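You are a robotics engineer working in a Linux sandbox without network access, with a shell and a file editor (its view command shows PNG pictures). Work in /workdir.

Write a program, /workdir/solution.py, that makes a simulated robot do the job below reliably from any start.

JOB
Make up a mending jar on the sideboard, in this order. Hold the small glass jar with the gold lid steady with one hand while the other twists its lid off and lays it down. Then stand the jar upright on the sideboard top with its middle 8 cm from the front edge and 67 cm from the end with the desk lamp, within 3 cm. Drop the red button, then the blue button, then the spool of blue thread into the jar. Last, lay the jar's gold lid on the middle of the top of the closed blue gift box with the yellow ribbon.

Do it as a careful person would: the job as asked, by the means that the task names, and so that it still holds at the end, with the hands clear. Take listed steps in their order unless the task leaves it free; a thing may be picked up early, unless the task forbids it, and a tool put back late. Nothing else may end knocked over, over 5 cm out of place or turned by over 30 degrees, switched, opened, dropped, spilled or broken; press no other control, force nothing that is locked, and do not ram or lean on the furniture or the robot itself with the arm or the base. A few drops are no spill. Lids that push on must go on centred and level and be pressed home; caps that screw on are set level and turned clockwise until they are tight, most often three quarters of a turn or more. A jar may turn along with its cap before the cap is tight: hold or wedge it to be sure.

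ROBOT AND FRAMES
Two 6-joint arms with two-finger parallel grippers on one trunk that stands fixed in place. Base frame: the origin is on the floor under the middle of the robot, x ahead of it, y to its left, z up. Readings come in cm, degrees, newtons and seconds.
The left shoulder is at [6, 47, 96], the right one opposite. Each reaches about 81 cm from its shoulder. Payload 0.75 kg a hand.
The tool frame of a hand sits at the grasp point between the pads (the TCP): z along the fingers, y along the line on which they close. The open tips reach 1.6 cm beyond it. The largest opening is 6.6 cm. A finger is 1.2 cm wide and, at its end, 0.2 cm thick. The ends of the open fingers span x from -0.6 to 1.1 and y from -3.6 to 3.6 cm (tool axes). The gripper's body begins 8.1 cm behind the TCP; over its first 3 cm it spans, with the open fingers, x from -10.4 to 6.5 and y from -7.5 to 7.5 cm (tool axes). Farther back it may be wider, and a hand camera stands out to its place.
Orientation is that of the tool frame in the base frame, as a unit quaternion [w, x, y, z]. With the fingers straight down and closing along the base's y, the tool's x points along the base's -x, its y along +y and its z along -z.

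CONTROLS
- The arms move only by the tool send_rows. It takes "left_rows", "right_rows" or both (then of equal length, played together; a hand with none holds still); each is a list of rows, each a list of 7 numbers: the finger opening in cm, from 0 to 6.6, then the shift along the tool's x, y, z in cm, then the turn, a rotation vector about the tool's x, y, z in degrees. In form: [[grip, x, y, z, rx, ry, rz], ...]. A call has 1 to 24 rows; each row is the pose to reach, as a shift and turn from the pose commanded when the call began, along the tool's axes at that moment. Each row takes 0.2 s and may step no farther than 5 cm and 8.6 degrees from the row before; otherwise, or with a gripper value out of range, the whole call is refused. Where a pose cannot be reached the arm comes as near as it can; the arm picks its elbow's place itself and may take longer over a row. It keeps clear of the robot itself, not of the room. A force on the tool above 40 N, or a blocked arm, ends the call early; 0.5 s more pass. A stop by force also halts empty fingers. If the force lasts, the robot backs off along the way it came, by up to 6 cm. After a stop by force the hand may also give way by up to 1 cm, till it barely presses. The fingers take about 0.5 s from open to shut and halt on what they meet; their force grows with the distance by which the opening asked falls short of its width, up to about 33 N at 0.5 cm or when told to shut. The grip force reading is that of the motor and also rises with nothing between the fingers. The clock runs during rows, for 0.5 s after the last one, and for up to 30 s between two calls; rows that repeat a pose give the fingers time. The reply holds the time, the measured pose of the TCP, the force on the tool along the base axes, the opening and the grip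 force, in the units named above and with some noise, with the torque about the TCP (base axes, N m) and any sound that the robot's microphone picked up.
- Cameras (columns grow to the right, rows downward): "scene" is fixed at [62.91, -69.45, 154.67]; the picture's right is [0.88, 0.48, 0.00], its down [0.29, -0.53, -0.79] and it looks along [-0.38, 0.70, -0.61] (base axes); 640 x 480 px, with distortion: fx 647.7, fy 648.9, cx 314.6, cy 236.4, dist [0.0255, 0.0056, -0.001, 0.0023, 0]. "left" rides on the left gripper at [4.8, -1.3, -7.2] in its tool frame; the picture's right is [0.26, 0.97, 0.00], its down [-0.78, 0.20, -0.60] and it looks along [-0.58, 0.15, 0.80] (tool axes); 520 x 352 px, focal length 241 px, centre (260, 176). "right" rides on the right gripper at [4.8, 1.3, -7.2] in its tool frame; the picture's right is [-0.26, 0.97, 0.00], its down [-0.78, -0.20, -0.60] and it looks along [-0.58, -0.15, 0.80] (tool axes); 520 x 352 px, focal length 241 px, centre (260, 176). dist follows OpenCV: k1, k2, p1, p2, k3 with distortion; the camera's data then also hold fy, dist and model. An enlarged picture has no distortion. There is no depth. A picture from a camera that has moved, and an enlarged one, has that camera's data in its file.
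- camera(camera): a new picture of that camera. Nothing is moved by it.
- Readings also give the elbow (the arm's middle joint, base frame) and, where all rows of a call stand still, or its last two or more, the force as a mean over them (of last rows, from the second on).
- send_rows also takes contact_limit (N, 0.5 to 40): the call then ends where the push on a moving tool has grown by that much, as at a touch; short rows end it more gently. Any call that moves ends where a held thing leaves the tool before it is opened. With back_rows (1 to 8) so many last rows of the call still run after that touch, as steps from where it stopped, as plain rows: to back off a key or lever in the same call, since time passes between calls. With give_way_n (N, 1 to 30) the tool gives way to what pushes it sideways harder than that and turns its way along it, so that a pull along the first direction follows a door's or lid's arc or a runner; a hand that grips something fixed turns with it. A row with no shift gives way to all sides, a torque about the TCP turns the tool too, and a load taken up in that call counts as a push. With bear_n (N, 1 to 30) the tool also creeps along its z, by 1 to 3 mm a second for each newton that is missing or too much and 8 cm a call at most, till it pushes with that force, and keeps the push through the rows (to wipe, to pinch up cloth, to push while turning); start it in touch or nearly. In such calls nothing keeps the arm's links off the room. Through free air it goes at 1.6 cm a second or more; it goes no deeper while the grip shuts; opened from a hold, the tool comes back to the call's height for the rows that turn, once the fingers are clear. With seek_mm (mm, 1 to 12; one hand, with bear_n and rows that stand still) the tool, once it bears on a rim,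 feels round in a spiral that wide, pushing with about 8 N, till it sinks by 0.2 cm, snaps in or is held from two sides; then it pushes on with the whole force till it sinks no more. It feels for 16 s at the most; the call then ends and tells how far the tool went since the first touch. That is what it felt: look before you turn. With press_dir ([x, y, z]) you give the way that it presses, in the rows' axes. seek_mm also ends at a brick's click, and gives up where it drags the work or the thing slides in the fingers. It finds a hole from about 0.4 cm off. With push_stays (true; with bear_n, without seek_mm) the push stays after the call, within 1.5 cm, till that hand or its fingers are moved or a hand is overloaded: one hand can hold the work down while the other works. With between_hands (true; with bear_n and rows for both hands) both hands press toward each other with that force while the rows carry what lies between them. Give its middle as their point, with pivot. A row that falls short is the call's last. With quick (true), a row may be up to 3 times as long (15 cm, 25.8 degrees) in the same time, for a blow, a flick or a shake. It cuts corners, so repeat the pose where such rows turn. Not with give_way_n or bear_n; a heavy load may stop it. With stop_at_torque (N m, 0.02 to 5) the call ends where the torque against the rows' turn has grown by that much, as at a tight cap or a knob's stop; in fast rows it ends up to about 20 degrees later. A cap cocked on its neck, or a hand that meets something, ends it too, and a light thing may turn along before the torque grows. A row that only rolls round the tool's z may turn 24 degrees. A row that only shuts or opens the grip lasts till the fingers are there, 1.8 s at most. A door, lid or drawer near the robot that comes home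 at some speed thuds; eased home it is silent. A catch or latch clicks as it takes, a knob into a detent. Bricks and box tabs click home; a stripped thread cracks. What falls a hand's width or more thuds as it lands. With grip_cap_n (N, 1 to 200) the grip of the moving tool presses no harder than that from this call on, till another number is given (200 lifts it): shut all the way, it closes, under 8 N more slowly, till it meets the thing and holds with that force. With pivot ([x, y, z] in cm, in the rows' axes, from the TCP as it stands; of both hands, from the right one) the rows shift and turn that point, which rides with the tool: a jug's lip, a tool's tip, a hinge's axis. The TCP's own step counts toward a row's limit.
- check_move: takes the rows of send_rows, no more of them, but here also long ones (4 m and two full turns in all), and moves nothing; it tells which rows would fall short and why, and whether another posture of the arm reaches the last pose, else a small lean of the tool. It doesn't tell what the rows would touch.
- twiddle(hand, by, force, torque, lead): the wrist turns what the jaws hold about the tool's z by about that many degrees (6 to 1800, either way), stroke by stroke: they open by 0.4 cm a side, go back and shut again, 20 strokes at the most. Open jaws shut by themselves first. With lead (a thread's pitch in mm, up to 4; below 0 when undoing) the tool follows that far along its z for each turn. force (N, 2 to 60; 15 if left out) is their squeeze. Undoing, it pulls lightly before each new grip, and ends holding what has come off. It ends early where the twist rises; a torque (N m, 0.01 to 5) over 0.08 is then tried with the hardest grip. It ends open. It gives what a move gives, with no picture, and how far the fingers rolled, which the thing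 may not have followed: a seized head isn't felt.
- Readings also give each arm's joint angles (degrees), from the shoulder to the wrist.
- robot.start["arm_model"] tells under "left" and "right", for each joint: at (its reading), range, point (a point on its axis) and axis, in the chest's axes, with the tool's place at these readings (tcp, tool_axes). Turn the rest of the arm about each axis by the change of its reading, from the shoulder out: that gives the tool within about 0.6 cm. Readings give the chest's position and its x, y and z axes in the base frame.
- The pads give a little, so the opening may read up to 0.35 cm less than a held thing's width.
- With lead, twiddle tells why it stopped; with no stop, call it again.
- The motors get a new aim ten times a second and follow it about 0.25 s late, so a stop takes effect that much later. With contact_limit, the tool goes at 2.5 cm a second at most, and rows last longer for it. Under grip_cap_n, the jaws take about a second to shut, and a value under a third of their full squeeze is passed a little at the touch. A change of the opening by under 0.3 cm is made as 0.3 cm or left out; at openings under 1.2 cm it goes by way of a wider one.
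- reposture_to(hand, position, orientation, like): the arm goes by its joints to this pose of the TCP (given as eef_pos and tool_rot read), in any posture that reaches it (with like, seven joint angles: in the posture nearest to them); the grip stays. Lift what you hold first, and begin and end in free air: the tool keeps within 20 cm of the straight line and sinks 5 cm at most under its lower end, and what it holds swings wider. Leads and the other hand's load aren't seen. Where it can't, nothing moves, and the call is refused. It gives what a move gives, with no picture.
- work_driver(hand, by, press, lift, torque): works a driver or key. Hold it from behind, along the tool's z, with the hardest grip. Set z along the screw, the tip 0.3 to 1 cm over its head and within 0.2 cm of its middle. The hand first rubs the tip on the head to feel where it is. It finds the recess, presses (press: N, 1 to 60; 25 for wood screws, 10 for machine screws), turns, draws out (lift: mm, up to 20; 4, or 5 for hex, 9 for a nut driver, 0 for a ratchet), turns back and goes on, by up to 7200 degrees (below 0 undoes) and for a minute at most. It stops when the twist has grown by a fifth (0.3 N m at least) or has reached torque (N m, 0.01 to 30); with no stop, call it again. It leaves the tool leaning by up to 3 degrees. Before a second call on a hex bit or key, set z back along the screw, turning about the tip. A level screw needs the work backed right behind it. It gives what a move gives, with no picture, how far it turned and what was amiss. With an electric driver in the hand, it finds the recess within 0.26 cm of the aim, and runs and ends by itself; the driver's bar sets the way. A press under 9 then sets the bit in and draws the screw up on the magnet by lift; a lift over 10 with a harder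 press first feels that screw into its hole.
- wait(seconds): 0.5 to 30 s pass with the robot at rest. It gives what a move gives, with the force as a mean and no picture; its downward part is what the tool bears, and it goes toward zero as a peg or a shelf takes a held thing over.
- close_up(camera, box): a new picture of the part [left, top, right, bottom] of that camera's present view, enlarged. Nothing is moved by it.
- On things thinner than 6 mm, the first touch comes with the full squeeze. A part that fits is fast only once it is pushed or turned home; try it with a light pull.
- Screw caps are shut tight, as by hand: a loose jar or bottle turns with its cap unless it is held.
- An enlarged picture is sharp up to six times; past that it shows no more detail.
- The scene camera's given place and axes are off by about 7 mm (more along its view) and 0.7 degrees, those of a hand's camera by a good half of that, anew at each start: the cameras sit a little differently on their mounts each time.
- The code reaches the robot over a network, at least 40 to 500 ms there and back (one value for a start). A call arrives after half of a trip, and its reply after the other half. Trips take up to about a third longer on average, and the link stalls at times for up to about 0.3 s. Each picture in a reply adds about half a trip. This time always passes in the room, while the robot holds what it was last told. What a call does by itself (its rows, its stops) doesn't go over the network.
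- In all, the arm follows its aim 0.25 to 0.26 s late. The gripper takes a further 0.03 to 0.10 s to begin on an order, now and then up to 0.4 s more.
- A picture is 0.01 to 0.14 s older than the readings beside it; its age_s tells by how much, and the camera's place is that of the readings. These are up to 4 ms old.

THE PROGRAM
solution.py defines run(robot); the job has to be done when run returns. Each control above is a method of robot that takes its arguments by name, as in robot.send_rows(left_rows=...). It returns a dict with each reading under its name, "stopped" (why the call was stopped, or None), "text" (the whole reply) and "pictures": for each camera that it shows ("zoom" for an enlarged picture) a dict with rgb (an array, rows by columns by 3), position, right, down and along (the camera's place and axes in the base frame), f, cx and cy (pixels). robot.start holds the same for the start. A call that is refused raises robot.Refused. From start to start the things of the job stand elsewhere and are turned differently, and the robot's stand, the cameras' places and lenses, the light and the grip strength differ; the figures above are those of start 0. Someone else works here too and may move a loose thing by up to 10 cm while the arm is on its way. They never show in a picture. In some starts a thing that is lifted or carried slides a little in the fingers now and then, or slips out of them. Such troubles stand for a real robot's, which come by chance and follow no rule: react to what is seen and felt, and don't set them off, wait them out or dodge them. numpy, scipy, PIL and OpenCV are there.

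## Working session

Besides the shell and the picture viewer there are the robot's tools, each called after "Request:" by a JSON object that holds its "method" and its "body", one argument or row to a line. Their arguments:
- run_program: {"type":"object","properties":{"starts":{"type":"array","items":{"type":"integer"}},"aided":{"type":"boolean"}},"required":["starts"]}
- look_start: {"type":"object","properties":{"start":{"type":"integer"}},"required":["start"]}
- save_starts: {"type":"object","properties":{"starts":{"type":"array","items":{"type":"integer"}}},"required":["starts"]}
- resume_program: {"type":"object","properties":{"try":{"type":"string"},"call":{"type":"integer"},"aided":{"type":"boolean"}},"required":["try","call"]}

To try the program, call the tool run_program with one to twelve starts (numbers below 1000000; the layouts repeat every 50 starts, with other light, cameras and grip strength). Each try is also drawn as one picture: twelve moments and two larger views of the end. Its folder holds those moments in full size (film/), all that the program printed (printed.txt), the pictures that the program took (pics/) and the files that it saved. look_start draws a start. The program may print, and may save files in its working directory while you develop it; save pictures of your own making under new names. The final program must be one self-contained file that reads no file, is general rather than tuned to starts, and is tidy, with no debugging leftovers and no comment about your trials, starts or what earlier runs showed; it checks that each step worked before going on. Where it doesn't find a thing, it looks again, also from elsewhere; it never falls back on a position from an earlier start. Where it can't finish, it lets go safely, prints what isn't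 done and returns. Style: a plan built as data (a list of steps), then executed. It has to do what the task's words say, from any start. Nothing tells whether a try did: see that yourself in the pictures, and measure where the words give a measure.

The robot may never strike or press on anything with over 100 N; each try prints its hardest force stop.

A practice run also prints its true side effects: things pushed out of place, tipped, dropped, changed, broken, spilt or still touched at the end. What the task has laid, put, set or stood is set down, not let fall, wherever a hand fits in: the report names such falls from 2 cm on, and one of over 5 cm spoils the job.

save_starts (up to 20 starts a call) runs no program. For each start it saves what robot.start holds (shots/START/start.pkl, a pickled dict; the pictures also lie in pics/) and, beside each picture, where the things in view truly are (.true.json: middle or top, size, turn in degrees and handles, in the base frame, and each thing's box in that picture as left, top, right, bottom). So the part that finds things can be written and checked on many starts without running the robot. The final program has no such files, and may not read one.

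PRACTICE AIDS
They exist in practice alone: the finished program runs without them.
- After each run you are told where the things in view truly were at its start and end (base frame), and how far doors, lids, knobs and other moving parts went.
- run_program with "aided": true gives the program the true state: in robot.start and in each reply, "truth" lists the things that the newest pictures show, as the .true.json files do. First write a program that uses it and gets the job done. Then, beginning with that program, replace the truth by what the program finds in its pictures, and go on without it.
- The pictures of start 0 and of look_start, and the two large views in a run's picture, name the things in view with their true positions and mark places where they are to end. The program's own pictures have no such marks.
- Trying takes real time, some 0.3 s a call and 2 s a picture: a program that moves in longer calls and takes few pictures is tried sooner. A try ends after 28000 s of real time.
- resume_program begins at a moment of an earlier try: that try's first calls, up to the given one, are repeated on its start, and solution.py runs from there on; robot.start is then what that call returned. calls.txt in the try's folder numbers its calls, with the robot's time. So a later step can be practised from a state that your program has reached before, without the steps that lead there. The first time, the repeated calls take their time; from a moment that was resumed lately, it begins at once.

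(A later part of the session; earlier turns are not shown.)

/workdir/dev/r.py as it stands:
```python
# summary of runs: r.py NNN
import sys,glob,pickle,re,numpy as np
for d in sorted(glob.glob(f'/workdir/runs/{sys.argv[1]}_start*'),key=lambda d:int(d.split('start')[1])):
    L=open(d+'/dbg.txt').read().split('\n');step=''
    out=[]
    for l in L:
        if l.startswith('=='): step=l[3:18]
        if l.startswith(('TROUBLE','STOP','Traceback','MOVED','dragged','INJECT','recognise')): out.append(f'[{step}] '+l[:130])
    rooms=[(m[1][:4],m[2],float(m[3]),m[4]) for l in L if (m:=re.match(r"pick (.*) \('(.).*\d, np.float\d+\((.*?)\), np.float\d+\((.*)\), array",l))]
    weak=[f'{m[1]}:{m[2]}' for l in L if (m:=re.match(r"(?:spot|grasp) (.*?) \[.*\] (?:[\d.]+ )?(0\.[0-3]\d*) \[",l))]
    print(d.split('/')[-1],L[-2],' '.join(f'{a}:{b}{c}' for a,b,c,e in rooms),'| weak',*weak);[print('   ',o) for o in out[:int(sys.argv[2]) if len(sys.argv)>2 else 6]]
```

```bash
cd /workdir; python3 dev/r.py 027 30 | grep -v 'no hand can\|has slipped' | cut -c1-175
```

```text
027_start100 cpu 61 calls 454 clos:l1.5 jar:r0.8 jar:r1.8 red :r1.7 red :r1.4 blue:r2.6 blue:r2.8 spoo:r5.0 spoo:r5.0 lid:r2.2 lid:l1.8 | weak closed jar:0.28 closed jar:0.25 
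    [lay the lid dow] INJECT lid right carry [ 43.27 -15.72 102.55]
    [lay the lid dow] TROUBLE the closed jar has slid in the fingers 102
    [stand the jar o] TROUBLE the jar is not where it was 142
    [drop the red bu] INJECT red button right carry [39.72  0.02 90.47]
    [drop the red bu] recognise red button [37.14  0.08 80.  ] [0. 0. 1.] 3.86 [([37.9, -0.4], 80.0, 0), ([41.6, -7.3], 80.0, 0)]
    [drop the blue b] INJECT blue button right lift [41.67 -6.59 85.44]
    [drop the blue b] recognise blue button [40.77 -6.91 80.  ] [0. 0. 1.] 4.0 [([42.9, 0.0], 80.4, 0), ([41.5, -7.5], 80.0, 0)]
    [drop the spool ] INJECT spool right lift [ 45.74 -15.93  88.39]
    [drop the spool ] recognise spool [ 44.71 -15.55  80.  ] [0. 0. 1.] 3.71 [([45.3, -16.1], 80.0, 0)]
027_start104 cpu 181 calls 364 clos:l1.6 jar:r1.3 red :l1.8 red :l1.6 blue:r2.3 blue:r1.8 spoo:r5.0 spoo:r3.0 lid:l0.3 | weak spool:0.35 jar:0.33 lid:0.22
    [lay the lid dow] INJECT lid right carry [ 37.47 -13.05 111.12]
    [lay the lid dow] recognise lid [43.6   9.36 92.69] [0.72 0.69 0.  ] 0.97 []
    [drop the red bu] INJECT red button left carry [33.97  0.22 89.86]
    [drop the red bu] recognise red button [31.65  1.84 80.  ] [0. 0. 1.] 3.72 [([32.5, 2.1], 80.0, 0), ([39.9, -15.9], 80.0, 0)]
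    [drop the blue b] INJECT blue button right carry [37.56 -7.3  90.58]
    [drop the blue b] recognise blue button [ 37.24 -11.38  80.  ] [0. 0. 1.] 2.95 [([37.0, -1.4], 80.4, 0), ([38.3, -11.1], 80.0, 0)]
    [drop the spool ] INJECT spool right carry [35.66 -1.54 93.48]
    [drop the spool ] recognise spool [34.24 -5.93 81.37] [-0.16 -0.99  0.  ] 2.74 [([34.9, -7.8], 79.7, 90)]
    [lay the lid on ] TROUBLE the lid is not where it was 346
    [lay the lid on ] recognise lid [44.66 14.63 92.35] [-1.   -0.08  0.  ] 1.25 []
027_start110 cpu 177 calls 337 clos:l1.5 jar:r1.1 red :l1.5 red :r1.2 blue:l1.7 blue:l1.6 spoo:r1.9 | weak
    [lay the lid dow] INJECT lid right carry [ 34.64 -15.02 107.28]
    [lay the lid dow] recognise lid [42.63  8.89 82.57] [0.98 0.18 0.  ] 0.43 []
    [lay the lid dow] recognise lid [ 46.91 -54.47  82.57] [0.01 1.   0.  ] 0.67 []
    [lay the lid dow] recognise lid [39.37 15.46 92.46] [0.98 0.21 0.  ] 1.49 []
    [drop the red bu] INJECT red button left carry [35.35  0.55 91.58]
    [drop the red bu] recognise red button [35.43  0.81 80.  ] [0. 0. 1.] 3.45 [([35.5, 0.9], 80.0, 0), ([25.5, 1.1], 80.0, 0)]
    [drop the blue b] INJECT blue button left carry [25.43  0.65 93.2 ]
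    [drop the blue b] recognise blue button [25.55  1.12 80.  ] [0. 0. 1.] 3.94 [([32.1, 4.5], 80.4, 0), ([25.6, 1.2], 80.0, 0)]
027_start111 cpu 185 calls 315 clos:l1.8 jar:r1.2 red :r1.6 red :r1.6 blue:r4.0 blue:r4.7 spoo:r2.7 spoo:r2.7 | weak
    [lay the lid dow] INJECT lid right carry [ 37.22 -10.35 107.71]
    [lay the lid dow] recognise lid [44.64 11.11 92.16] [0.98 0.18 0.  ] 0.75 []
    [lay the lid dow] recognise lid [ 29.31 -57.33  90.77] [-0.96 -0.27  0.  ] 0.59 []
    [lay the lid dow] recognise lid [43.9  15.27 92.35] [ 1.   -0.07  0.  ] 0.92 []
    [drop the red bu] TROUBLE the red button has been moved 154
    [drop the red bu] INJECT red button right carry [37.09 -0.9  91.5 ]
    [drop the blue b] INJECT blue button right carry [36.25 -2.73 89.47]
    [drop the blue b] recognise blue button [ 34.07 -11.83  80.  ] [0. 0. 1.] 4.0 [([37.2, -1.6], 80.4, 0), ([34.0, -11.7], 80.0, 180)]
    [drop the spool ] INJECT spool right carry [ 42.86 -14.49  91.92]
    [drop the spool ] recognise spool [ 40.96 -12.52  81.37] [-0.67 -0.75  0.  ] 3.52 [([39.5, -13.9], 79.8, 90)]
```

```bash
cd /workdir; ls; ls dev; wc -l src/*.py
```

```text
__pycache__
dev
pics
runs
shots
solution.py
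src
start0
_res.py
build.sh
cal.py
camerr.py
cols.py
d.sh
e1.py
e2.py
e3.py
e5.py
e6.py
e7.py
e8.py
e9.py
fitmodel.py
grasps.py
hook.py
lib0.py
m1.png
m2.png
m3.png
mc.py
mont.py
mv.py
off.py
plot.py
pnp.py
r.py
replay.py
restore.py
resume.sh
search.py
search2.py
strip.py
sub.py
t1.py
t10.py
t11.py
t12.py
t13.py
t14.py
t15.py
t16.py
t17.py
t18.py
t2.py
t3.py
t4.py
t5.py
t6.py
t7.py
t8.py
t9.py
truth.py
v2.py
wire.py
x1.py
x_a.py
x_slip.py
x_stop.py
  161 src/p1_geometry.py
  243 src/p2_arm.py
  313 src/p3_vision.py
  100 src/p4_room.py
  124 src/p5_survey.py
  188 src/p6_job.py
  414 src/p7_hands.py
  334 src/p8_plan.py
 1877 total
```

```bash
cd /workdir; cat src/p1_geometry.py src/p2_arm.py
```

```text
"""Make up a mending jar on the sideboard.

The robot first surveys the sideboard and, from the same pictures, works out how far its joint
readings and cameras are off. It then executes PLAN step by step. Every grasp is aimed with the
hand's own camera, and every step is checked before the next one begins.

Lengths are in cm and angles in degrees. A pose is a 4 x 4 matrix in the base frame.
"""
from contextlib import suppress
from dataclasses import dataclass, replace
from functools import cached_property
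from itertools import chain, islice, product, takewhile

import cv2
import numpy as np
from scipy.optimize import least_squares
from scipy.spatial.transform import Rotation

# Sizes of the furniture and of the things of the job.
TOP_Z, TOP_DEPTH = 80.0, 42.0
BUTTON_R, BUTTON_H = 1.36, 0.5
SPOOL_R, SPOOL_H = 1.37, 4.3
LID_R, LID_H = 2.57, 1.6
JAR_R, JAR_H, CLOSED_JAR_H = 2.8, 6.4, 6.7
COLLAR_R, COLLAR_Z = 2.55, 4.6  # the gold ring round the jar's neck
GIFT_HALF, GIFT_H, BOW_H = 6.95, 9.9, 12.3
CASH_H = 8.2

# The gripper, in tool axes: where its fingers end, and the middle and half width of their ends.
OPEN = 6.6
TIP_Z, TIP_X, TIP_HALF = 1.55, 0.3, 0.52

UP = np.array([0.0, 0.0, 1.0])


class Trouble(Exception):
    """A step has not worked."""


# ---------------------------------------------------------------- geometry

def turn(vector):
    """The rotation matrix of a rotation vector."""
    return cv2.Rodrigues(np.radians(np.asarray(vector, float)))[0]


def turn_of(matrix):
    """The rotation vector of a rotation matrix."""
    return Rotation.from_matrix(matrix[:3, :3]).as_rotvec(degrees=True)


def about_y(angle):
    return turn([0, angle, 0])


def about_z(angle):
    return turn([0, 0, angle])


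def pose_of(position=(0, 0, 0), axes=np.eye(3)):
    pose = np.eye(4)
    pose[:3, :3], pose[:3, 3] = axes, position
    return pose


def inverse(pose):
    return pose_of(-pose[:3, :3].T @ pose[:3, 3], pose[:3, :3].T)


def carry(pose, points):
    """Points given in a pose's frame, in the outer frame."""
    return np.asarray(points, float) @ pose[:3, :3].T + pose[:3, 3]


def shifted(pose, shift):
    return pose_of(pose[:3, 3] + shift, pose[:3, :3])


def backed(pose, distance):
    """A tool pose drawn back along its fingers."""
    return shifted(pose, -distance * pose[:3, 2])


def gap(one, other):
    """The distance and the angle between two poses."""
    cosine = (np.trace(one[:3, :3].T @ other[:3, :3]) - 1) / 2
    return norm(one[:3, 3] - other[:3, 3]), np.degrees(np.arccos(np.clip(cosine, -1, 1)))


def pointing(heading, lean, roll=0):
    """Tool axes with the fingers leaning from straight down toward a heading."""
    return about_z(heading) @ about_y(180 - lean) @ about_z(roll)


def norm(vectors):
    return np.linalg.norm(vectors, axis=-1)


def ramp(values, middle, width):
    """A soft step from 0 to 1."""
    return np.clip((values - middle) / width + 0.5, 0, 1)


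def ring(radius, z, count=36):
    angles = np.arange(count) * 2 * np.pi / count
    return np.c_[radius * np.cos(angles), radius * np.sin(angles), np.full(count, float(z))]


def disc(radius, low, high, bevel=0.06):
    """The corners of a cylinder with bevelled edges."""
    return np.concatenate([ring(radius - bevel, low), ring(radius, low + bevel),
                           ring(radius, high - bevel), ring(radius - bevel, high)])


def block(low, high, bevel=0.0):
    """The corners of a box with bevelled edges."""
    corners = np.array([[(low, high)[i >> k & 1][k] for k in range(3)] for i in range(8)], float)
    inward = bevel * np.sign(corners.mean(0) - corners)
    return np.concatenate([corners + inward * (1 - axis) for axis in np.eye(3)])


def grid(xs, ys, z):
    x, y = np.meshgrid(xs, ys, indexing="ij")
    return np.stack([x, y, np.full_like(x, z, dtype=float)], -1)


def nudge(six):
    """The pose of a small shift and turn."""
    return pose_of(six[:3], turn(six[3:]))


def moved(pose, six, frame=None):
    """A pose shifted and turned in place along the base axes, or else within a frame."""
    if frame is not None:
        return frame @ nudge(six) @ inverse(frame) @ pose
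    return pose_of(pose[:3, 3] + six[:3], turn(six[3:]) @ pose[:3, :3])


def spun(pose, angle):
    """A pose turned about its own z."""
    return pose @ pose_of(axes=about_z(angle))


def adjust(unknowns, misfits, tolerance):
    """Change arrays in place so that the misfits are least; those far over `tolerance` count little.

    `unknowns` pairs each array with how far its values are likely to be from zero.
    """
    spreads = np.concatenate([np.broadcast_to(spread, len(array)) for array, spread in unknowns])
    values = np.concatenate([array for array, _ in unknowns])
    ends = np.cumsum([len(array) for array, _ in unknowns])[:-1]
    free = spreads > 0

    def weighed(x):
        values[free] = (x - 10) * spreads[free]
        for (array, _), part in zip(unknowns, np.split(values, ends)):
            array[:] = part
        off = misfits() / tolerance
        return np.r_[tolerance * np.sign(off) * np.sqrt(np.log1p(off**2)), x - 10]

    weighed(least_squares(weighed, values[free] / spreads[free] + 10, ftol=1e-3, max_nfev=15).x)

# ---------------------------------------------------------------- the arms


def finger(opening, side, margin=0.0):
    """The corners of one finger, in tool axes."""
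    sections = [(1.53 + margin, -0.14, 0.81, -0.02, 0.29), (-2.5, -1.53, 1.69, 0.36, 1.88),
                (-4.8, -2.4, 2.3, 0.55, 2.75), (-7.6, -2.0, 2.0, 0.55, 2.6)]
    return np.array([(x, side * (opening / 2 + y), z) for z, left, right, inner, outer in sections
                     for x in (left - margin, right + margin) for y in (inner - margin, outer + margin)])


class Arm:
    """One arm: its kinematics, the errors of its readings, and its motions.

    Poses given to and by an arm are true ones, that is, corrected for `offsets`.
    """

    JOINTS = [0, 1, 3, 4, 5, 6]
    STICTION = np.array([0.1, 0.95, 0.35, 0.08, 0.17, 0.08])  # how far each joint trails its aim

    def __init__(self, robot, side, on_slip):
        self.robot, self.side = robot, side
        self.on_slip = on_slip  # is told which thing has left the fingers, and where
        self.other = None  # the other arm
        model = robot.start["arm_model"][side]
        chest = np.array(robot.start["chest position"])
        points = np.array(model["point"]) + chest
        tool = pose_of(model["tcp"] + chest, np.array(model["tool_axes"]).T)
        self.shoulder, elbow, wrist = points[1], points[3], points[5]
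        self.links = norm(np.diff([self.shoulder, elbow, wrist, tool[:3, 3]], axis=0))
        self.sign = np.sign(model["axis"][0][2])
        self.limits = np.array(model["range"])[self.JOINTS].T
        self.limits[0, 4] = 8  # a straight wrist cannot be steered, so it always bends one way
        self.crook = np.degrees(np.arcsin(6.0 / self.links[0]))  # the upper arm is cranked
        self.tool_to_camera = inverse(tool) @ camera_pose(robot.start["pictures"][side])
        self.offsets = np.zeros(6)  # true joint angles less their readings
        self.mount = np.zeros(6)  # shift and turn of the camera from its stated place
        self.errors = [(self.offsets, (1.2, 0.6, 0.6, 3, 3, 3)),
                       (self.mount, (0.35, 0.35, 0.6, 0.35, 0.35, 0.35))]  # and their usual sizes
        self.grip = OPEN
        self.holds, self.held_at = None, np.eye(4)  # the name of a held thing, its pose in tool axes
        self.held_width = 0.0
        self.read(robot.start)
        self.aim, self.trail = self.joints.copy(), np.zeros(6)

    def forward(self, joints):
        waist, shoulder, elbow, roll, bend, twist = joints
        base = about_z(self.sign * waist)
        forearm = base @ about_y(shoulder + elbow)
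        axes = forearm @ about_z(self.sign * roll) @ about_y(bend) @ about_z(self.sign * twist)
        along = np.array([(base @ about_y(shoulder + self.crook))[:, 2], forearm[:, 2], axes[:, 2]])
        return pose_of(self.shoulder + self.links @ along, axes)

    def stretch(self, poses):
        """How far the wrist is from the shoulder at these tool poses."""
        return norm(poses[..., :3, 3] - self.links[2] * poses[..., :3, 2] - self.shoulder)

    def solve(self, pose):
        """The joint angles for a pose, or None if it is too far or too near."""
        upper, fore, hand = self.links
        wrist = pose[:3, 3] - hand * pose[:3, 2] - self.shoulder
        span = norm(wrist)
        if not 12 < span < upper + fore:
            return None
        waist = np.degrees(np.arctan2(wrist[1], wrist[0]))
        slope = np.degrees(np.arccos(wrist[2] / span))
        first = slope - np.degrees(np.arccos((upper**2 + span**2 - fore**2) / (2 * upper * span)))
        second = slope + np.degrees(np.arccos((fore**2 + span**2 - upper**2) / (2 * fore * span)))
        rest = (about_z(waist) @ about_y(second)).T @ pose[:3, :3]
        bend = np.degrees(np.arccos(np.clip(rest[2, 2], -1, 1)))
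        roll = np.degrees(np.arctan2(rest[1, 2], rest[0, 2]))
        twist = np.degrees(np.arctan2(rest[2, 1], -rest[2, 0]))
        return np.array([self.sign * waist, first - self.crook, second - first + self.crook,
                         self.sign * roll, bend, self.sign * twist])

    def posture(self, pose, spare=(4, 3, 4, 8, 8, 8)):
        """The joint angles for a pose, or None unless each is within its limits with that to spare."""
        joints = self.solve(pose)
        if joints is None or np.any((joints < self.limits[0] + spare) | (joints > self.limits[1] - spare)):
            return None
        return joints

    def strain(self, pose, near=None):
        """How awkward a pose is for the arm, and how far for its wrist from the joint angles `near`."""
        stretch = self.stretch(pose)
        joints = self.posture(pose) if stretch < 58.8 else None
        if joints is None:
            return np.inf
        roll, bend, twist = np.abs(joints[3:])
        swing = 0 if near is None else np.abs(joints - near)[3:].sum()
        return 0.1 * max(stretch - 54, 0) + 0.002 * (roll + twist + swing) + 0.02 * max(30 - bend, 0)

    def covers(self, place):
        """Whether a place on the top is near enough to work at."""
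        return norm(place - self.shoulder) < 72

    def drawn_in(self, pose, stretch=56.0):
        """A pose brought toward the shoulder, at its height, till it is in easy reach."""
        while self.stretch(pose) > stretch:
            pose = shifted(pose, 0.01 * (self.shoulder - pose[:3, 3]) * [1, 1, 0])
        return pose

    def heading_to(self, point):
        return np.degrees(np.arctan2(*(point - self.shoulder)[1::-1]))

    def read(self, reply):
        side = self.side
        axes = Rotation.from_quat(reply[side + "_tool_rot"], scalar_first=True).as_matrix()
        coarse = np.array(reply[side + "_joint angles"])[self.JOINTS]
        fine = self.solve(pose_of(reply[side + "_eef_pos"], axes))
        self.joints = fine if fine is not None and np.abs(fine - coarse).max() < 0.6 else coarse
        self.width = reply[side + "_width"]

    @property
    def true_joints(self):
        return self.joints + self.offsets

    @property
    def pose(self):
        return self.forward(self.true_joints)

    @property
    def camera(self):
        """The pose of the hand's camera, in tool axes."""
        return self.tool_to_camera @ nudge(self.mount)

    def follow(self, path):
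        """Go through these true joint angles, one a row, leading each joint by what it trails."""
        at = self.true_joints
        sag = self.aim - at - self.trail * self.STICTION
        aims, last = [], self.aim
        for joints in path:
            self.trail = np.clip(self.trail + (joints - at) / 0.05, -1, 1)
            aim, at = joints + sag + self.trail * self.STICTION, joints
            distance, angle = gap(self.forward(last), self.forward(aim))
            elbow_pace = max(0.1 * (last[2] - 28), 1.5)  # haste in a stretched arm reads as a force
            parts = int(max(distance / 4.5, angle / 8.0, abs(aim - last)[2] / elbow_pace)) + 1
            aims += [last + (aim - last) * k / parts for k in range(1, parts + 1)]
            last = aim
        for first in range(0, len(aims), 24):
            self.send(aims[first:first + 24])

    def send(self, aims):
        """Send a row for each of these aims of the joints; a stop on the way is a Trouble."""
        origin = inverse(self.forward(self.aim))
        steps = [origin @ self.forward(aim) for aim in aims]
        rows = [[float(v) for v in (self.grip, *step[:3, 3], *turn_of(step))] for step in steps]
        reply = self.robot.send_rows(**{self.side + "_rows": rows})
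        self.read(reply)
        self.other.read(reply)
        self.aim = aims[-1]
        short = "out of reach" in reply["text"] or gap(self.forward(self.aim), self.forward(self.joints))[0] > 5
        if short or "commanded pose is now" in reply["text"]:
            self.aim, self.trail = self.joints.copy(), np.zeros(6)
        self.check_load()
        self.other.check_load()
        if short or reply["stopped"]:
            raise Trouble(f"the {self.side} hand was stopped on its way")

    def check_load(self):
        """Tell from the fingers' opening whether the held thing has slid or slipped out."""
        if not self.holds or abs(self.width - self.held_width) < 0.35:
            return
        name = self.holds
        self.read(self.robot.wait(seconds=1.0))
        if self.width > self.held_width / 2:
            self.held_width = self.width
            raise Trouble(f"the {name} has slid in the fingers")
        self.holds = None
        self.on_slip(name, (self.pose @ self.held_at)[:3, 3])
        raise Trouble(f"the {name} has slipped out of the fingers")

    def line(self, start, target, step):
        """The joint angles along a straight way from joint angles `start` to a pose, or None."""
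        origin = self.forward(start)
        distance, angle = gap(origin, target)
        swing = turn_of(inverse(origin) @ target)
        count = int(max(distance / step, angle / (2.5 * step))) + 1
        path = [start]
        for share in np.arange(1, count + 1) / count:
            position = origin[:3, 3] + share * (target - origin)[:3, 3]
            joints = self.posture(pose_of(position, origin[:3, :3] @ turn(share * swing)), 1)
            if joints is None or np.abs(joints - path[-1]).max() > 30:
                return None
            path.append(joints)
        return path[1:]

    def arc(self, start, end, step=3.0):
        """The joint angles along an even turn of all joints, eased in and out."""
        samples = [self.forward(start + share * (end - start)) for share in np.linspace(0, 1, 9)]
        distance, angle = np.sum([gap(*pair) for pair in zip(samples, samples[1:])], axis=0)
        count = int(1.35 * max(distance / step, angle / (2.2 * step))) + 2
        shares = np.arange(1, count + 1) / count
        shares = 0.4 * shares + 0.6 * (1 - np.cos(np.pi * shares)) / 2
        return [start + share * (end - start) for share in shares]

    def move(self, target, step=1.5):
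        """Go straight to a pose, `step` cm a row."""
        path = self.line(self.true_joints, target, step)
        if path is None:
            raise Trouble(f"the {self.side} hand cannot reach where it has to go")
        self.follow(path)

    def settle(self, target, step=1.5, within=0.12):
        """Go straight to a pose and take out what friction and sag leave."""
        for attempt in range(6):
            distance, angle = gap(self.pose, target)
            if distance < within and angle < 1:
                break
            keep_axes = attempt > 0 and angle < 1
            self.move(pose_of(target[:3, 3], self.pose[:3, :3]) if keep_axes else target, step)
            D('   settle', attempt, self.pose[:3, 3] - target[:3, 3], gap(self.pose, target)[1].round(1))

    def touch_down(self, target):
        """Lower the hand onto a pose, on till it feels what lies under it, and ease the push."""
        self.settle(shifted(target, 0.5 * UP), 0.7)
        for depth in (0.35, 0.75, 1.15):
            below = shifted(target, -depth * UP)
            self.move(below, 0.3)
            D('   touch', depth, self.pose[:3, 3] - target[:3, 3])
            if self.pose[2, 3] > below[2, 3] + 0.25:
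                self.send([self.aim + 0.7 * (self.true_joints - self.solve(below))])
                return

    def roll(self, angle, rise):
        """Turn the hand about its fingers, drawing it back by `rise` meanwhile."""
        start, shares = self.pose, np.linspace(0, 1, int(abs(angle) / 7) + 2)[1:]
        path = [self.posture(spun(backed(start, share * rise), share * angle), 1) for share in shares]
        self.follow(list(takewhile(lambda joints: joints is not None, path)))

        """Open or shut the fingers where the hand is; returns the opening that they reach."""
        self.grip = float(np.clip(opening, 0, OPEN))
        self.send([self.aim] * 2)
        return self.width

    def rest(self):
        reply = self.robot.wait(seconds=0.5)
        self.read(reply)
        self.other.read(reply)
        self.check_load()
```

```bash
cd /workdir; cat src/p3_vision.py src/p4_room.py
```

```text
# ---------------------------------------------------------------- pictures

def camera_pose(picture):
    return pose_of(picture["position"],
                   np.column_stack([picture["right"], picture["down"], picture["along"]]))


def sample(image, pixels):
    """An image's values between its pixels; 0 outside."""
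    flat = np.clip(pixels.reshape(-1, 2) - 0.5, -9, 9999).astype(np.float32)
    rows = np.pad(flat, ((0, 512 - len(flat) % 512), (0, 0))).reshape(-1, 512, 2)
    values = cv2.remap(image, rows, None, cv2.INTER_LINEAR).reshape(-1, *image.shape[2:])
    return values[:len(flat)].reshape(pixels.shape[:-1] + image.shape[2:])


class FixedCamera:
    def __init__(self):
        self.mount = np.zeros(6)
        self.errors = [(self.mount, (0.5, 0.5, 0.9, 0.5, 0.5, 0.5))]


class View:
    """A picture without distortion, and where it was taken from. `owner` carries the camera."""

    def __init__(self, picture, owner):
        self.owner, self.stated = owner, camera_pose(picture)
        self.rgb, self.focal = picture["rgb"], picture["f"]
        self.centre = np.array([picture["cx"], picture["cy"]])
        if "dist" in picture:
            x, y = self.centre - 0.5
            lens, plain = (np.array([[self.focal, 0, x], [0, f, y], [0, 0, 1]])
                           for f in (picture["fy"], self.focal))
            self.rgb = cv2.undistort(self.rgb, lens, np.array(picture["dist"]), None, plain)
        self.on_hand = isinstance(owner, Arm)
        if self.on_hand:
            fine = owner.solve(self.stated @ inverse(owner.tool_to_camera))
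            self.joints, self.width = owner.joints if fine is None else fine, owner.width

    @property
    def tool(self):
        return self.owner.forward(self.joints + self.owner.offsets)

    @property
    def pose(self):
        return self.tool @ self.owner.camera if self.on_hand else self.stated @ nudge(self.owner.mount)

    def project(self, points, camera=None):
        local = carry(inverse(self.pose if camera is None else camera), points)
        return local[..., :2] / np.maximum(local[..., 2:], 0.3) * self.focal + self.centre

    def scale(self, point):
        """Pixels to the centimetre at a point."""
        return self.focal / norm(self.pose[:3, 3] - point)

    @cached_property
    def smooth(self):
        return cv2.GaussianBlur(self.rgb.astype(np.float32) / 255, (0, 0), 0.7)

    @cached_property
    def colours(self):
        """For each colour of the job, how much each pixel is of it, from 0 to 1."""
        hue, vivid, bright = cv2.split(cv2.cvtColor(self.smooth, cv2.COLOR_RGB2HSV))
        hue = (hue + 60) % 360 - 60

        def band(low, high):
            return ramp(hue, low, 4) * (1 - ramp(hue, high, 4))

        wood = band(0, 33) * ramp(vivid, 0.19, 0.08) * (1 - ramp(vivid, 0.58, 0.08))
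        usual = np.median(bright[wood > 0.9]) if np.sum(wood > 0.9) > 500 else 0.35
        found = {
            "wood": wood * ramp(bright, 0.1, 0.06),
            "red": band(-15, 13) * ramp(vivid, 0.53, 0.1) * ramp(bright, 0.2, 0.1),
            "blue": band(200, 227) * ramp(vivid, 0.35, 0.12) * ramp(bright, 0.1, 0.08),
            "stain": band(227, 300) * ramp(vivid, 0.12, 0.1),
            "gold": band(34, 55) * ramp(vivid, 0.46, 0.1) * ramp(bright, 0.22, 0.1),
            "goldish": band(34, 58) * ramp(vivid, 0.33, 0.3) * ramp(bright, 0.12, 0.08),
            "white": (1 - ramp(vivid, 0.27, 0.1)) * ramp(bright, min(1.4 * usual, 0.7), 0.12),
        }
        found["blue or white"] = np.maximum(found["blue"], found["white"])
        found["no wood"] = 1 - found["wood"]
        found["bare"] = np.maximum(found["wood"], found["stain"])
        found["blue or gold"] = np.maximum(found["blue"], found["gold"])
        found["gold or glare"] = np.maximum(found["gold"], ramp(bright, 0.85, 0.1))
        found["no gold"] = 1 - found["gold"]
        return found

    def clear(self, hiders=()):
        """1 where neither the hand's own fingers nor the convex `hiders` cover the picture."""
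        covers = [self.project(corners) for corners in hiders]
        if self.on_hand:
            covers += [self.project(finger(self.width, side, 0.07), self.owner.camera)
                       for side in (-1, 1)]
        mask = self.rgb.any(axis=2).astype(np.float32)
        for pixels in covers:
            cv2.fillConvexPoly(mask, cv2.convexHull(np.clip(pixels, -2e4, 2e4).astype(np.int32)), 0)
        return mask


def find_edges(image, member, pixels, normals, reach):
    """Along each normal, the place within `reach` pixels where `member` ends, and how clearly."""
    steps = np.arange(-reach - 4, reach + 4.1, 0.5)
    rays = pixels[:, None] + normals[:, None] * steps[:, None]
    belongs, values = sample(member, rays), sample(image, rays).reshape(*rays.shape[:2], -1)
    drop = belongs[:, :-8] - belongs[:, 8:]
    slope = norm(values[:, 5:-3] - values[:, 3:-5])
    rows = np.arange(len(pixels))[:, None]
    best = np.argmax((drop * slope)[:, 4:-4], 1)[:, None] + 4
    window = best + np.arange(-4, 5)
    weights = slope[rows, window] ** 3 + 1e-12
    offsets = np.sum(weights * steps[window + 4], 1) / weights.sum(1)
    return pixels + normals * offsets[:, None], drop[rows, best][:, 0]


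def find_mount(views):
    """Find where a hand's camera truly sits, from the open fingers' edges in its pictures.

    Returns a function that gives the edges' misfit in pixels.
    """
    view, arm = views[0], views[0].owner
    light = np.mean([np.log(each.smooth[..., 0] + 0.03) for each in views], axis=0)
    points, normals = [], []
    for side in (-1, 1):
        corners = finger(view.width, side)[:8]
        pixels = view.project(corners, arm.camera)
        for one, other, last, count in ((3, 7, 0.8, 14), (0, 2, 0.9, 8), (0, 4, 0.8, 14)):
            shares = np.linspace(0.1, last, count)[:, None]
            points.append(corners[one] + shares * (corners[other] - corners[one]))
            normal = (pixels[other] - pixels[one])[::-1] * [1, -1]
            normal *= np.sign(normal @ (pixels[one] - pixels.mean(0))) / norm(normal)
            normals.append(np.tile(normal, (count, 1)))
    points, normals = np.concatenate(points), np.concatenate(normals)
    inside = np.ones_like(light)

    def in_picture(pixels, margin):
        return sample(inside, pixels + margin * normals) * sample(inside, pixels - margin * normals) > 0.99

    blurred = cv2.GaussianBlur(light, (0, 0), 2)
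    for step, count, margin in ((0.15, 10, 6), (0.05, 3, 3)):
        shifts = step * (np.indices([2 * count + 1] * 3).reshape(3, -1).T - count)
        pixels = view.project(carry(inverse(arm.camera), points) - shifts[:, None], np.eye(4))
        contrast = sample(blurred, pixels + margin * normals) - sample(blurred, pixels - margin * normals)
        score = np.sum(np.clip(contrast, -0.4, 0.4) * in_picture(pixels, margin), axis=1)
        arm.mount[:3] += shifts[score.argmax()]

    def misfit():
        return np.sum((view.project(points, arm.camera) - found) * normals, axis=1)[good]

    for reach in (5, 3):
        pixels = view.project(points, arm.camera)
        found, drop = find_edges(light, -light, pixels, normals, reach)
        good = (drop > 0.2) & in_picture(pixels, reach + 5)
        adjust(arm.errors[1:], misfit, 1.0)
    return misfit


# ---------------------------------------------------------------- finding things

@dataclass
class Shape:
    """What a thing looks like, in a frame at the middle of its foot."""
    colour: str
    parts: list  # the corners of its convex parts
    marks: list  # (colour, points that show it)
    radius: float
    height: float
    low: float = 0.0  # where the part that shows begins

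    @property
    def middle(self):
        return UP * (self.low + self.height) / 2


def button_shape(colour):
    return Shape(colour, [disc(BUTTON_R, 0, BUTTON_H, 0.1)], [(colour, ring(1.0, BUTTON_H, 10))],
                 BUTTON_R, BUTTON_H)


def lid_shape(low, high):
    marks = [("gold", ring(2.3, high - 0.2, 16)), ("gold or glare", ring(1.0, high - 0.5, 6))]
    return Shape("goldish", [disc(LID_R, low, high, 0.1)], marks, LID_R, high, low)


SHAPES = {
    "red button": button_shape("red"),
    "blue button": button_shape("blue"),
    "spool": Shape("blue or white",
                   [disc(SPOOL_R, 0, 0.4), disc(1.22, 0.3, SPOOL_H - 0.3), disc(SPOOL_R, SPOOL_H - 0.4, SPOOL_H)],
                   [("white", ring(0.9, SPOOL_H, 10)), ("blue", ring(0.5, 1.0, 6))], SPOOL_R, SPOOL_H),
    "lid": lid_shape(0, LID_H),
    "closed jar": lid_shape(COLLAR_Z, CLOSED_JAR_H),
    "jar": Shape("goldish", [disc(COLLAR_R, COLLAR_Z, COLLAR_Z + 0.3, 0.1)],
                 [("gold", ring(2.37, COLLAR_Z + 0.2, 24)), ("no gold", ring(1.0, COLLAR_Z, 6))],
                 COLLAR_R, COLLAR_Z + 0.3, COLLAR_Z),
    "gift box": Shape("blue",
                      [block((-6.55, -6.55, 0), (6.55, 6.55, 7.2), 0.1),
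                       block((-GIFT_HALF, -GIFT_HALF, 7.1), (GIFT_HALF, GIFT_HALF, GIFT_H), 0.2)],
                      [("blue or gold", np.r_[ring(6.3, GIFT_H, 16), ring(6.0, 0.7, 16)]),
                       ("blue", ring(5.5, GIFT_H, 8)[1::2]), ("gold", ring(0.3, BOW_H - 1, 4))],
                      GIFT_HALF * 1.42, GIFT_H),
    "cash box": Shape("no wood", [block((-8.3, -12.35, 0), (8.3, 12.35, 8.25), 0.85)], [], 15.0, 8.25),
}


def likeness(view, shape, places, axes, hiders):
    """How much the picture looks as if the thing stood at each of these places, up to 1."""
    camera, clear = view.pose, view.clear(hiders)
    colour, points = shape.marks[0]
    near = cv2.dilate(view.colours[colour] * clear, np.ones((9, 9)))
    hints = sample(near, view.project(places[:, None] + points[::4] @ axes.T, camera)).mean(1)
    likely = np.flatnonzero(hints > 0.4)
    inside = np.ones(len(likely))
    for colour, points in shape.marks:
        pixels = view.project(places[likely, None] + points @ axes.T, camera)
        seen = np.maximum(sample(clear, pixels).mean(1), 0.7)
        inside = np.minimum(inside, sample(view.colours[colour] * clear, pixels).mean(1) / seen)
    middle = places[likely] + axes @ shape.middle
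    sight = middle - camera[:3, 3]
    sight /= norm(sight)[:, None]
    across = np.cross(sight, axes @ [1e-3, 0, 1])
    tall = shape.radius * np.abs(sight @ axes[:, 2]) + (shape.height - shape.low) / 2 * norm(across) + 0.55
    wide = shape.radius + 0.45
    across /= norm(across)[:, None]
    halo = ring(1, 0, 16)
    around = (middle[:, None] + wide * halo[:, :1] * across[:, None]
              + (tall[:, None] * np.cross(sight, across))[:, None] * halo[:, 1:2])
    spill = view.colours[{"blue": "blue or white", "goldish": "gold"}.get(shape.colour, shape.colour)] * clear
    score = np.zeros(len(places))
    score[likely] = inside - sample(spill, view.project(around, camera)).mean(1)
    return np.maximum(score, 0)


def search(views, shape, middle, reach, hiders=(), axes=np.eye(3)):
    """The place within `reach` of `middle`, at its height, that looks most like the thing.

    Also returns the sum of its likeness in the views.
    """
    steps = np.arange(-reach, reach, max(0.3, shape.radius / 12))
    places = grid(middle[0] + steps, middle[1] + steps, middle[2]).reshape(-1, 3)
    score = sum(likeness(view, shape, places, axes, hiders) for view in views)
    best = places[score.argmax()]
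    peak = (score >= 0.92 * score.max()) & (norm(places - best) < shape.radius)
    return places[peak].mean(0), score.max()


@dataclass
class Outline:
    """Points on a thing's outline: in its own frame, as found in a view, and the normals there."""
    view: View
    points: np.ndarray
    pixels: np.ndarray
    normals: np.ndarray
    share: float  # of the whole outline

    def misfit(self, pose, camera=None):
        pixels = self.view.project(carry(pose, self.points), camera)
        return np.sum((pixels - self.pixels) * self.normals, axis=1)

    def support(self, pose):
        """The share of the whole outline that bears a pose out."""
        return self.share * np.sum(np.abs(self.misfit(pose)) < 1.5) / max(len(self.points), 1)


def silhouette(view, parts, pose):
    """Evenly spread points on the joint outline of convex parts, their pixels and outward normals."""
    camera = view.pose
    corners = [np.clip(view.project(carry(pose, part), camera), -2e4, 2e4) for part in parts]
    orders = [cv2.convexHull(pixels.astype(np.float32), returnPoints=False)[:, 0] for pixels in corners]
    hulls = [pixels[order].astype(np.float32) for pixels, order in zip(corners, orders)]
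    found = []
    for part, order, hull in zip(parts, orders, hulls):
        edges = np.roll(hull, -1, axis=0) - hull
        ends = np.r_[0, np.cumsum(norm(edges))]
        count = int(np.clip(ends[-1] / 3, 12, 60))
        at = (np.arange(count) + 0.5) * ends[-1] / count
        points = np.column_stack([np.interp(at, ends, part[np.r_[order, order[0]], k]) for k in range(3)])
        edge = edges[np.searchsorted(ends, at) - 1]
        pixels = view.project(carry(pose, points), camera)
        free = [all(other is hull or cv2.pointPolygonTest(other, pixel, False) < 0 for other in hulls)
                for pixel in pixels]
        found.append(np.c_[points, pixels, edge[:, ::-1] * [1, -1] / (norm(edge)[:, None] + 1e-9)][free])
    return np.split(np.concatenate(found), [3, 5], axis=1)


def trace(view, shape, pose, reach, hiders=()):
    """The thing's outline in a view, looked for within `reach` cm of where `pose` puts it."""
    points, pixels, normals = silhouette(view, shape.parts, pose)
    reach = round(float(np.clip(reach * view.scale(pose[:3, 3]), 2, 40)))
    found, drop = find_edges(view.smooth, view.colours[shape.colour], pixels, normals, reach)
    clear = view.clear(hiders)
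    good = (drop > 0.5) & (sample(clear, found + 3 * normals) * sample(clear, found) > 0.99)
    return Outline(view, points[good], found[good], normals[good], good.mean())


def fit(views, shape, pose, leeway, reach=0.6, hiders=(), frame=None):
    """The pose that fits the thing's outline best, and the share of the outline that bears it out.

    `leeway` is how far `pose` may be off along and about each axis of the base, or of `frame`.
    """
    change = np.zeros(6)
    cameras = [view.pose for view in views]

    def misfits():
        now = moved(pose, change, frame)
        return [outline.misfit(now, camera) for outline, camera in zip(outlines, cameras)]

    for narrowing in (1, 0.5, 0.25, 0.1):
        outlines = [trace(view, shape, moved(pose, change, frame), reach * narrowing, hiders)
                    for view in views]
        adjust([(change, leeway)], lambda: np.concatenate(misfits()), 0.8 + 4 * narrowing)
    pose = moved(pose, change, frame)
    return pose, max(outline.support(pose) for outline in outlines)


# ---------------------------------------------------------------- keeping clear

@dataclass
class Solid:
    """A box, or a cylinder about z, between two corners given in a frame."""
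    frame: np.ndarray
    low: tuple
    high: tuple
    round: bool = False

    def distance(self, points):
        low, high = np.array(self.low), np.array(self.high)
        local = np.abs(carry(inverse(self.frame), points) - (low + high) / 2)
        half = (high - low) / 2
        if self.round:
            beyond = np.stack([norm(local[..., :2]) - half[0], local[..., 2] - half[2]], axis=-1)
        else:
            beyond = local - half
        return norm(np.maximum(beyond, 0)) + np.minimum(beyond.max(-1), 0)

    def skin(self, spacing):
        """Points spread over its faces."""
        if self.round:
            heights = np.linspace(self.low[2], self.high[2], int(self.high[2] / spacing) + 2)
            return carry(self.frame, np.concatenate([ring(self.high[0], z, 12) for z in heights]))
        axes = [np.linspace(a, b, int((b - a) / spacing) + 2) for a, b in zip(self.low, self.high)]
        points = np.stack(np.meshgrid(*axes), axis=-1).reshape(-1, 3)
        return carry(self.frame, points[np.any((points == self.low) | (points == self.high), axis=1)])


CYLINDERS = {"red button": (BUTTON_R, BUTTON_H), "blue button": (BUTTON_R, BUTTON_H),
             "spool": (SPOOL_R, SPOOL_H), "lid": (LID_R, LID_H), "jar": (JAR_R, JAR_H),
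             "closed jar": (JAR_R, CLOSED_JAR_H)}
BOXES = {
    "gift box": [((-6.55, -6.55, 0), (6.55, 6.55, 7.1)), ((-0.8, -4.7, GIFT_H), (0.8, 4.7, BOW_H)),
                 ((-GIFT_HALF, -GIFT_HALF, 7.1), (GIFT_HALF, GIFT_HALF, GIFT_H))],
    "cash box": [((-8.2, -12.2, 0), (8.2, 12.2, 8.2)), ((-0.8, -5.5, 8.2), (0.8, 5.5, 9.4)),
                 ((-12.0, -0.3, 2.6), (-8.2, 0.3, 4.7)), ((-8.9, -3.2, 5.4), (-8.2, 3.2, 6.8))],
    "till": [((-16.5, -17, 0), (16.5, 17, 15)), ((-2, -17, 15), (16.5, 17, 21))],
    "corner": [((0, -22, 0), (42, 0, 50)), ((42, -140, -80), (60, 0, 100))],  # lamp and wall
}
ROBOT_PLATE = Solid(np.eye(4), (-30, -65, 70), (20, 65, 83.5))


def solids_of(name, pose):
    if name in CYLINDERS:
        radius, height = CYLINDERS[name]
        return [Solid(pose, (-radius, -radius, 0), (radius, radius, height), round=True)]
    return [Solid(pose, low, high) for low, high in BOXES[name]]


def body_solids(arm, pose):
    """A gripper's rail, wrist and two cameras."""
    return [Solid(pose, (-2.7, -7.5, -10.7), (2.2, 7.5, -8.1)),
            Solid(pose, (-2.5, -2.5, -23), (2.5, 2.5, -10.7)),
            Solid(pose @ arm.tool_to_camera, (-0.8, -0.8, -1.6), (0.8, 0.8, 0)),
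            Solid(pose @ pose_of((-8.45, 0, -10.5), about_y(25)), (-2.3, -2.5, -2.6), (2.3, 2.5, 0))]


def finger_slices(opening):
    """The corners of cuts through both fingers, from the tips back."""
    slices = []
    for side in (-1, 1):
        sections = finger(opening, side).reshape(-1, 4, 3)
        slices.append([one + share * (other - one) for one, other in zip(sections, sections[1:])
                       for share in (0, 0.2, 0.45, 0.7)])
    return np.array(slices)


def hand_solids(arm):
    """A hand where it is now."""
    cuts = finger_slices(arm.width)
    pieces = [side[k:k + 3].reshape(-1, 3) for side in cuts for k in range(0, len(side) - 1, 2)]
    return body_solids(arm, arm.pose) + [Solid(arm.pose, each.min(0), each.max(0)) for each in pieces]


def load_solids(arm, pose):
    """What a hand at a pose holds."""
    return solids_of(arm.holds, pose @ arm.held_at) if arm.holds else []


def hand_points(arm, *openings):
    """Points spread over a hand with its fingers at these openings, in tool axes."""
    cuts = np.concatenate([finger_slices(opening) for opening in openings])
    return np.concatenate([cuts.reshape(-1, 3), cuts[:, :, 1::2].mean(2).reshape(-1, 3)]
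                          + [solid.skin(1.8) for solid in body_solids(arm, np.eye(4))])


def clearance(poses, points, solids):
    """For each tool pose, how far the points stay from the solids, and the hand from the top."""
    poses = np.array(poses)
    placed = points @ poses[:, :3, :3].transpose(0, 2, 1) + poses[:, None, :3, 3]
    least = np.minimum(placed[:, points[:, 2] < -3.5, 2].min(1) - TOP_Z, 5.0)
    for solid in solids:
        near = solid.distance(poses[:, :3, 3] - 9 * poses[:, :3, 2]) < 21
        if near.any():
            least[near] = np.minimum(least[near], solid.distance(placed[near]).min(1))
    return least
```

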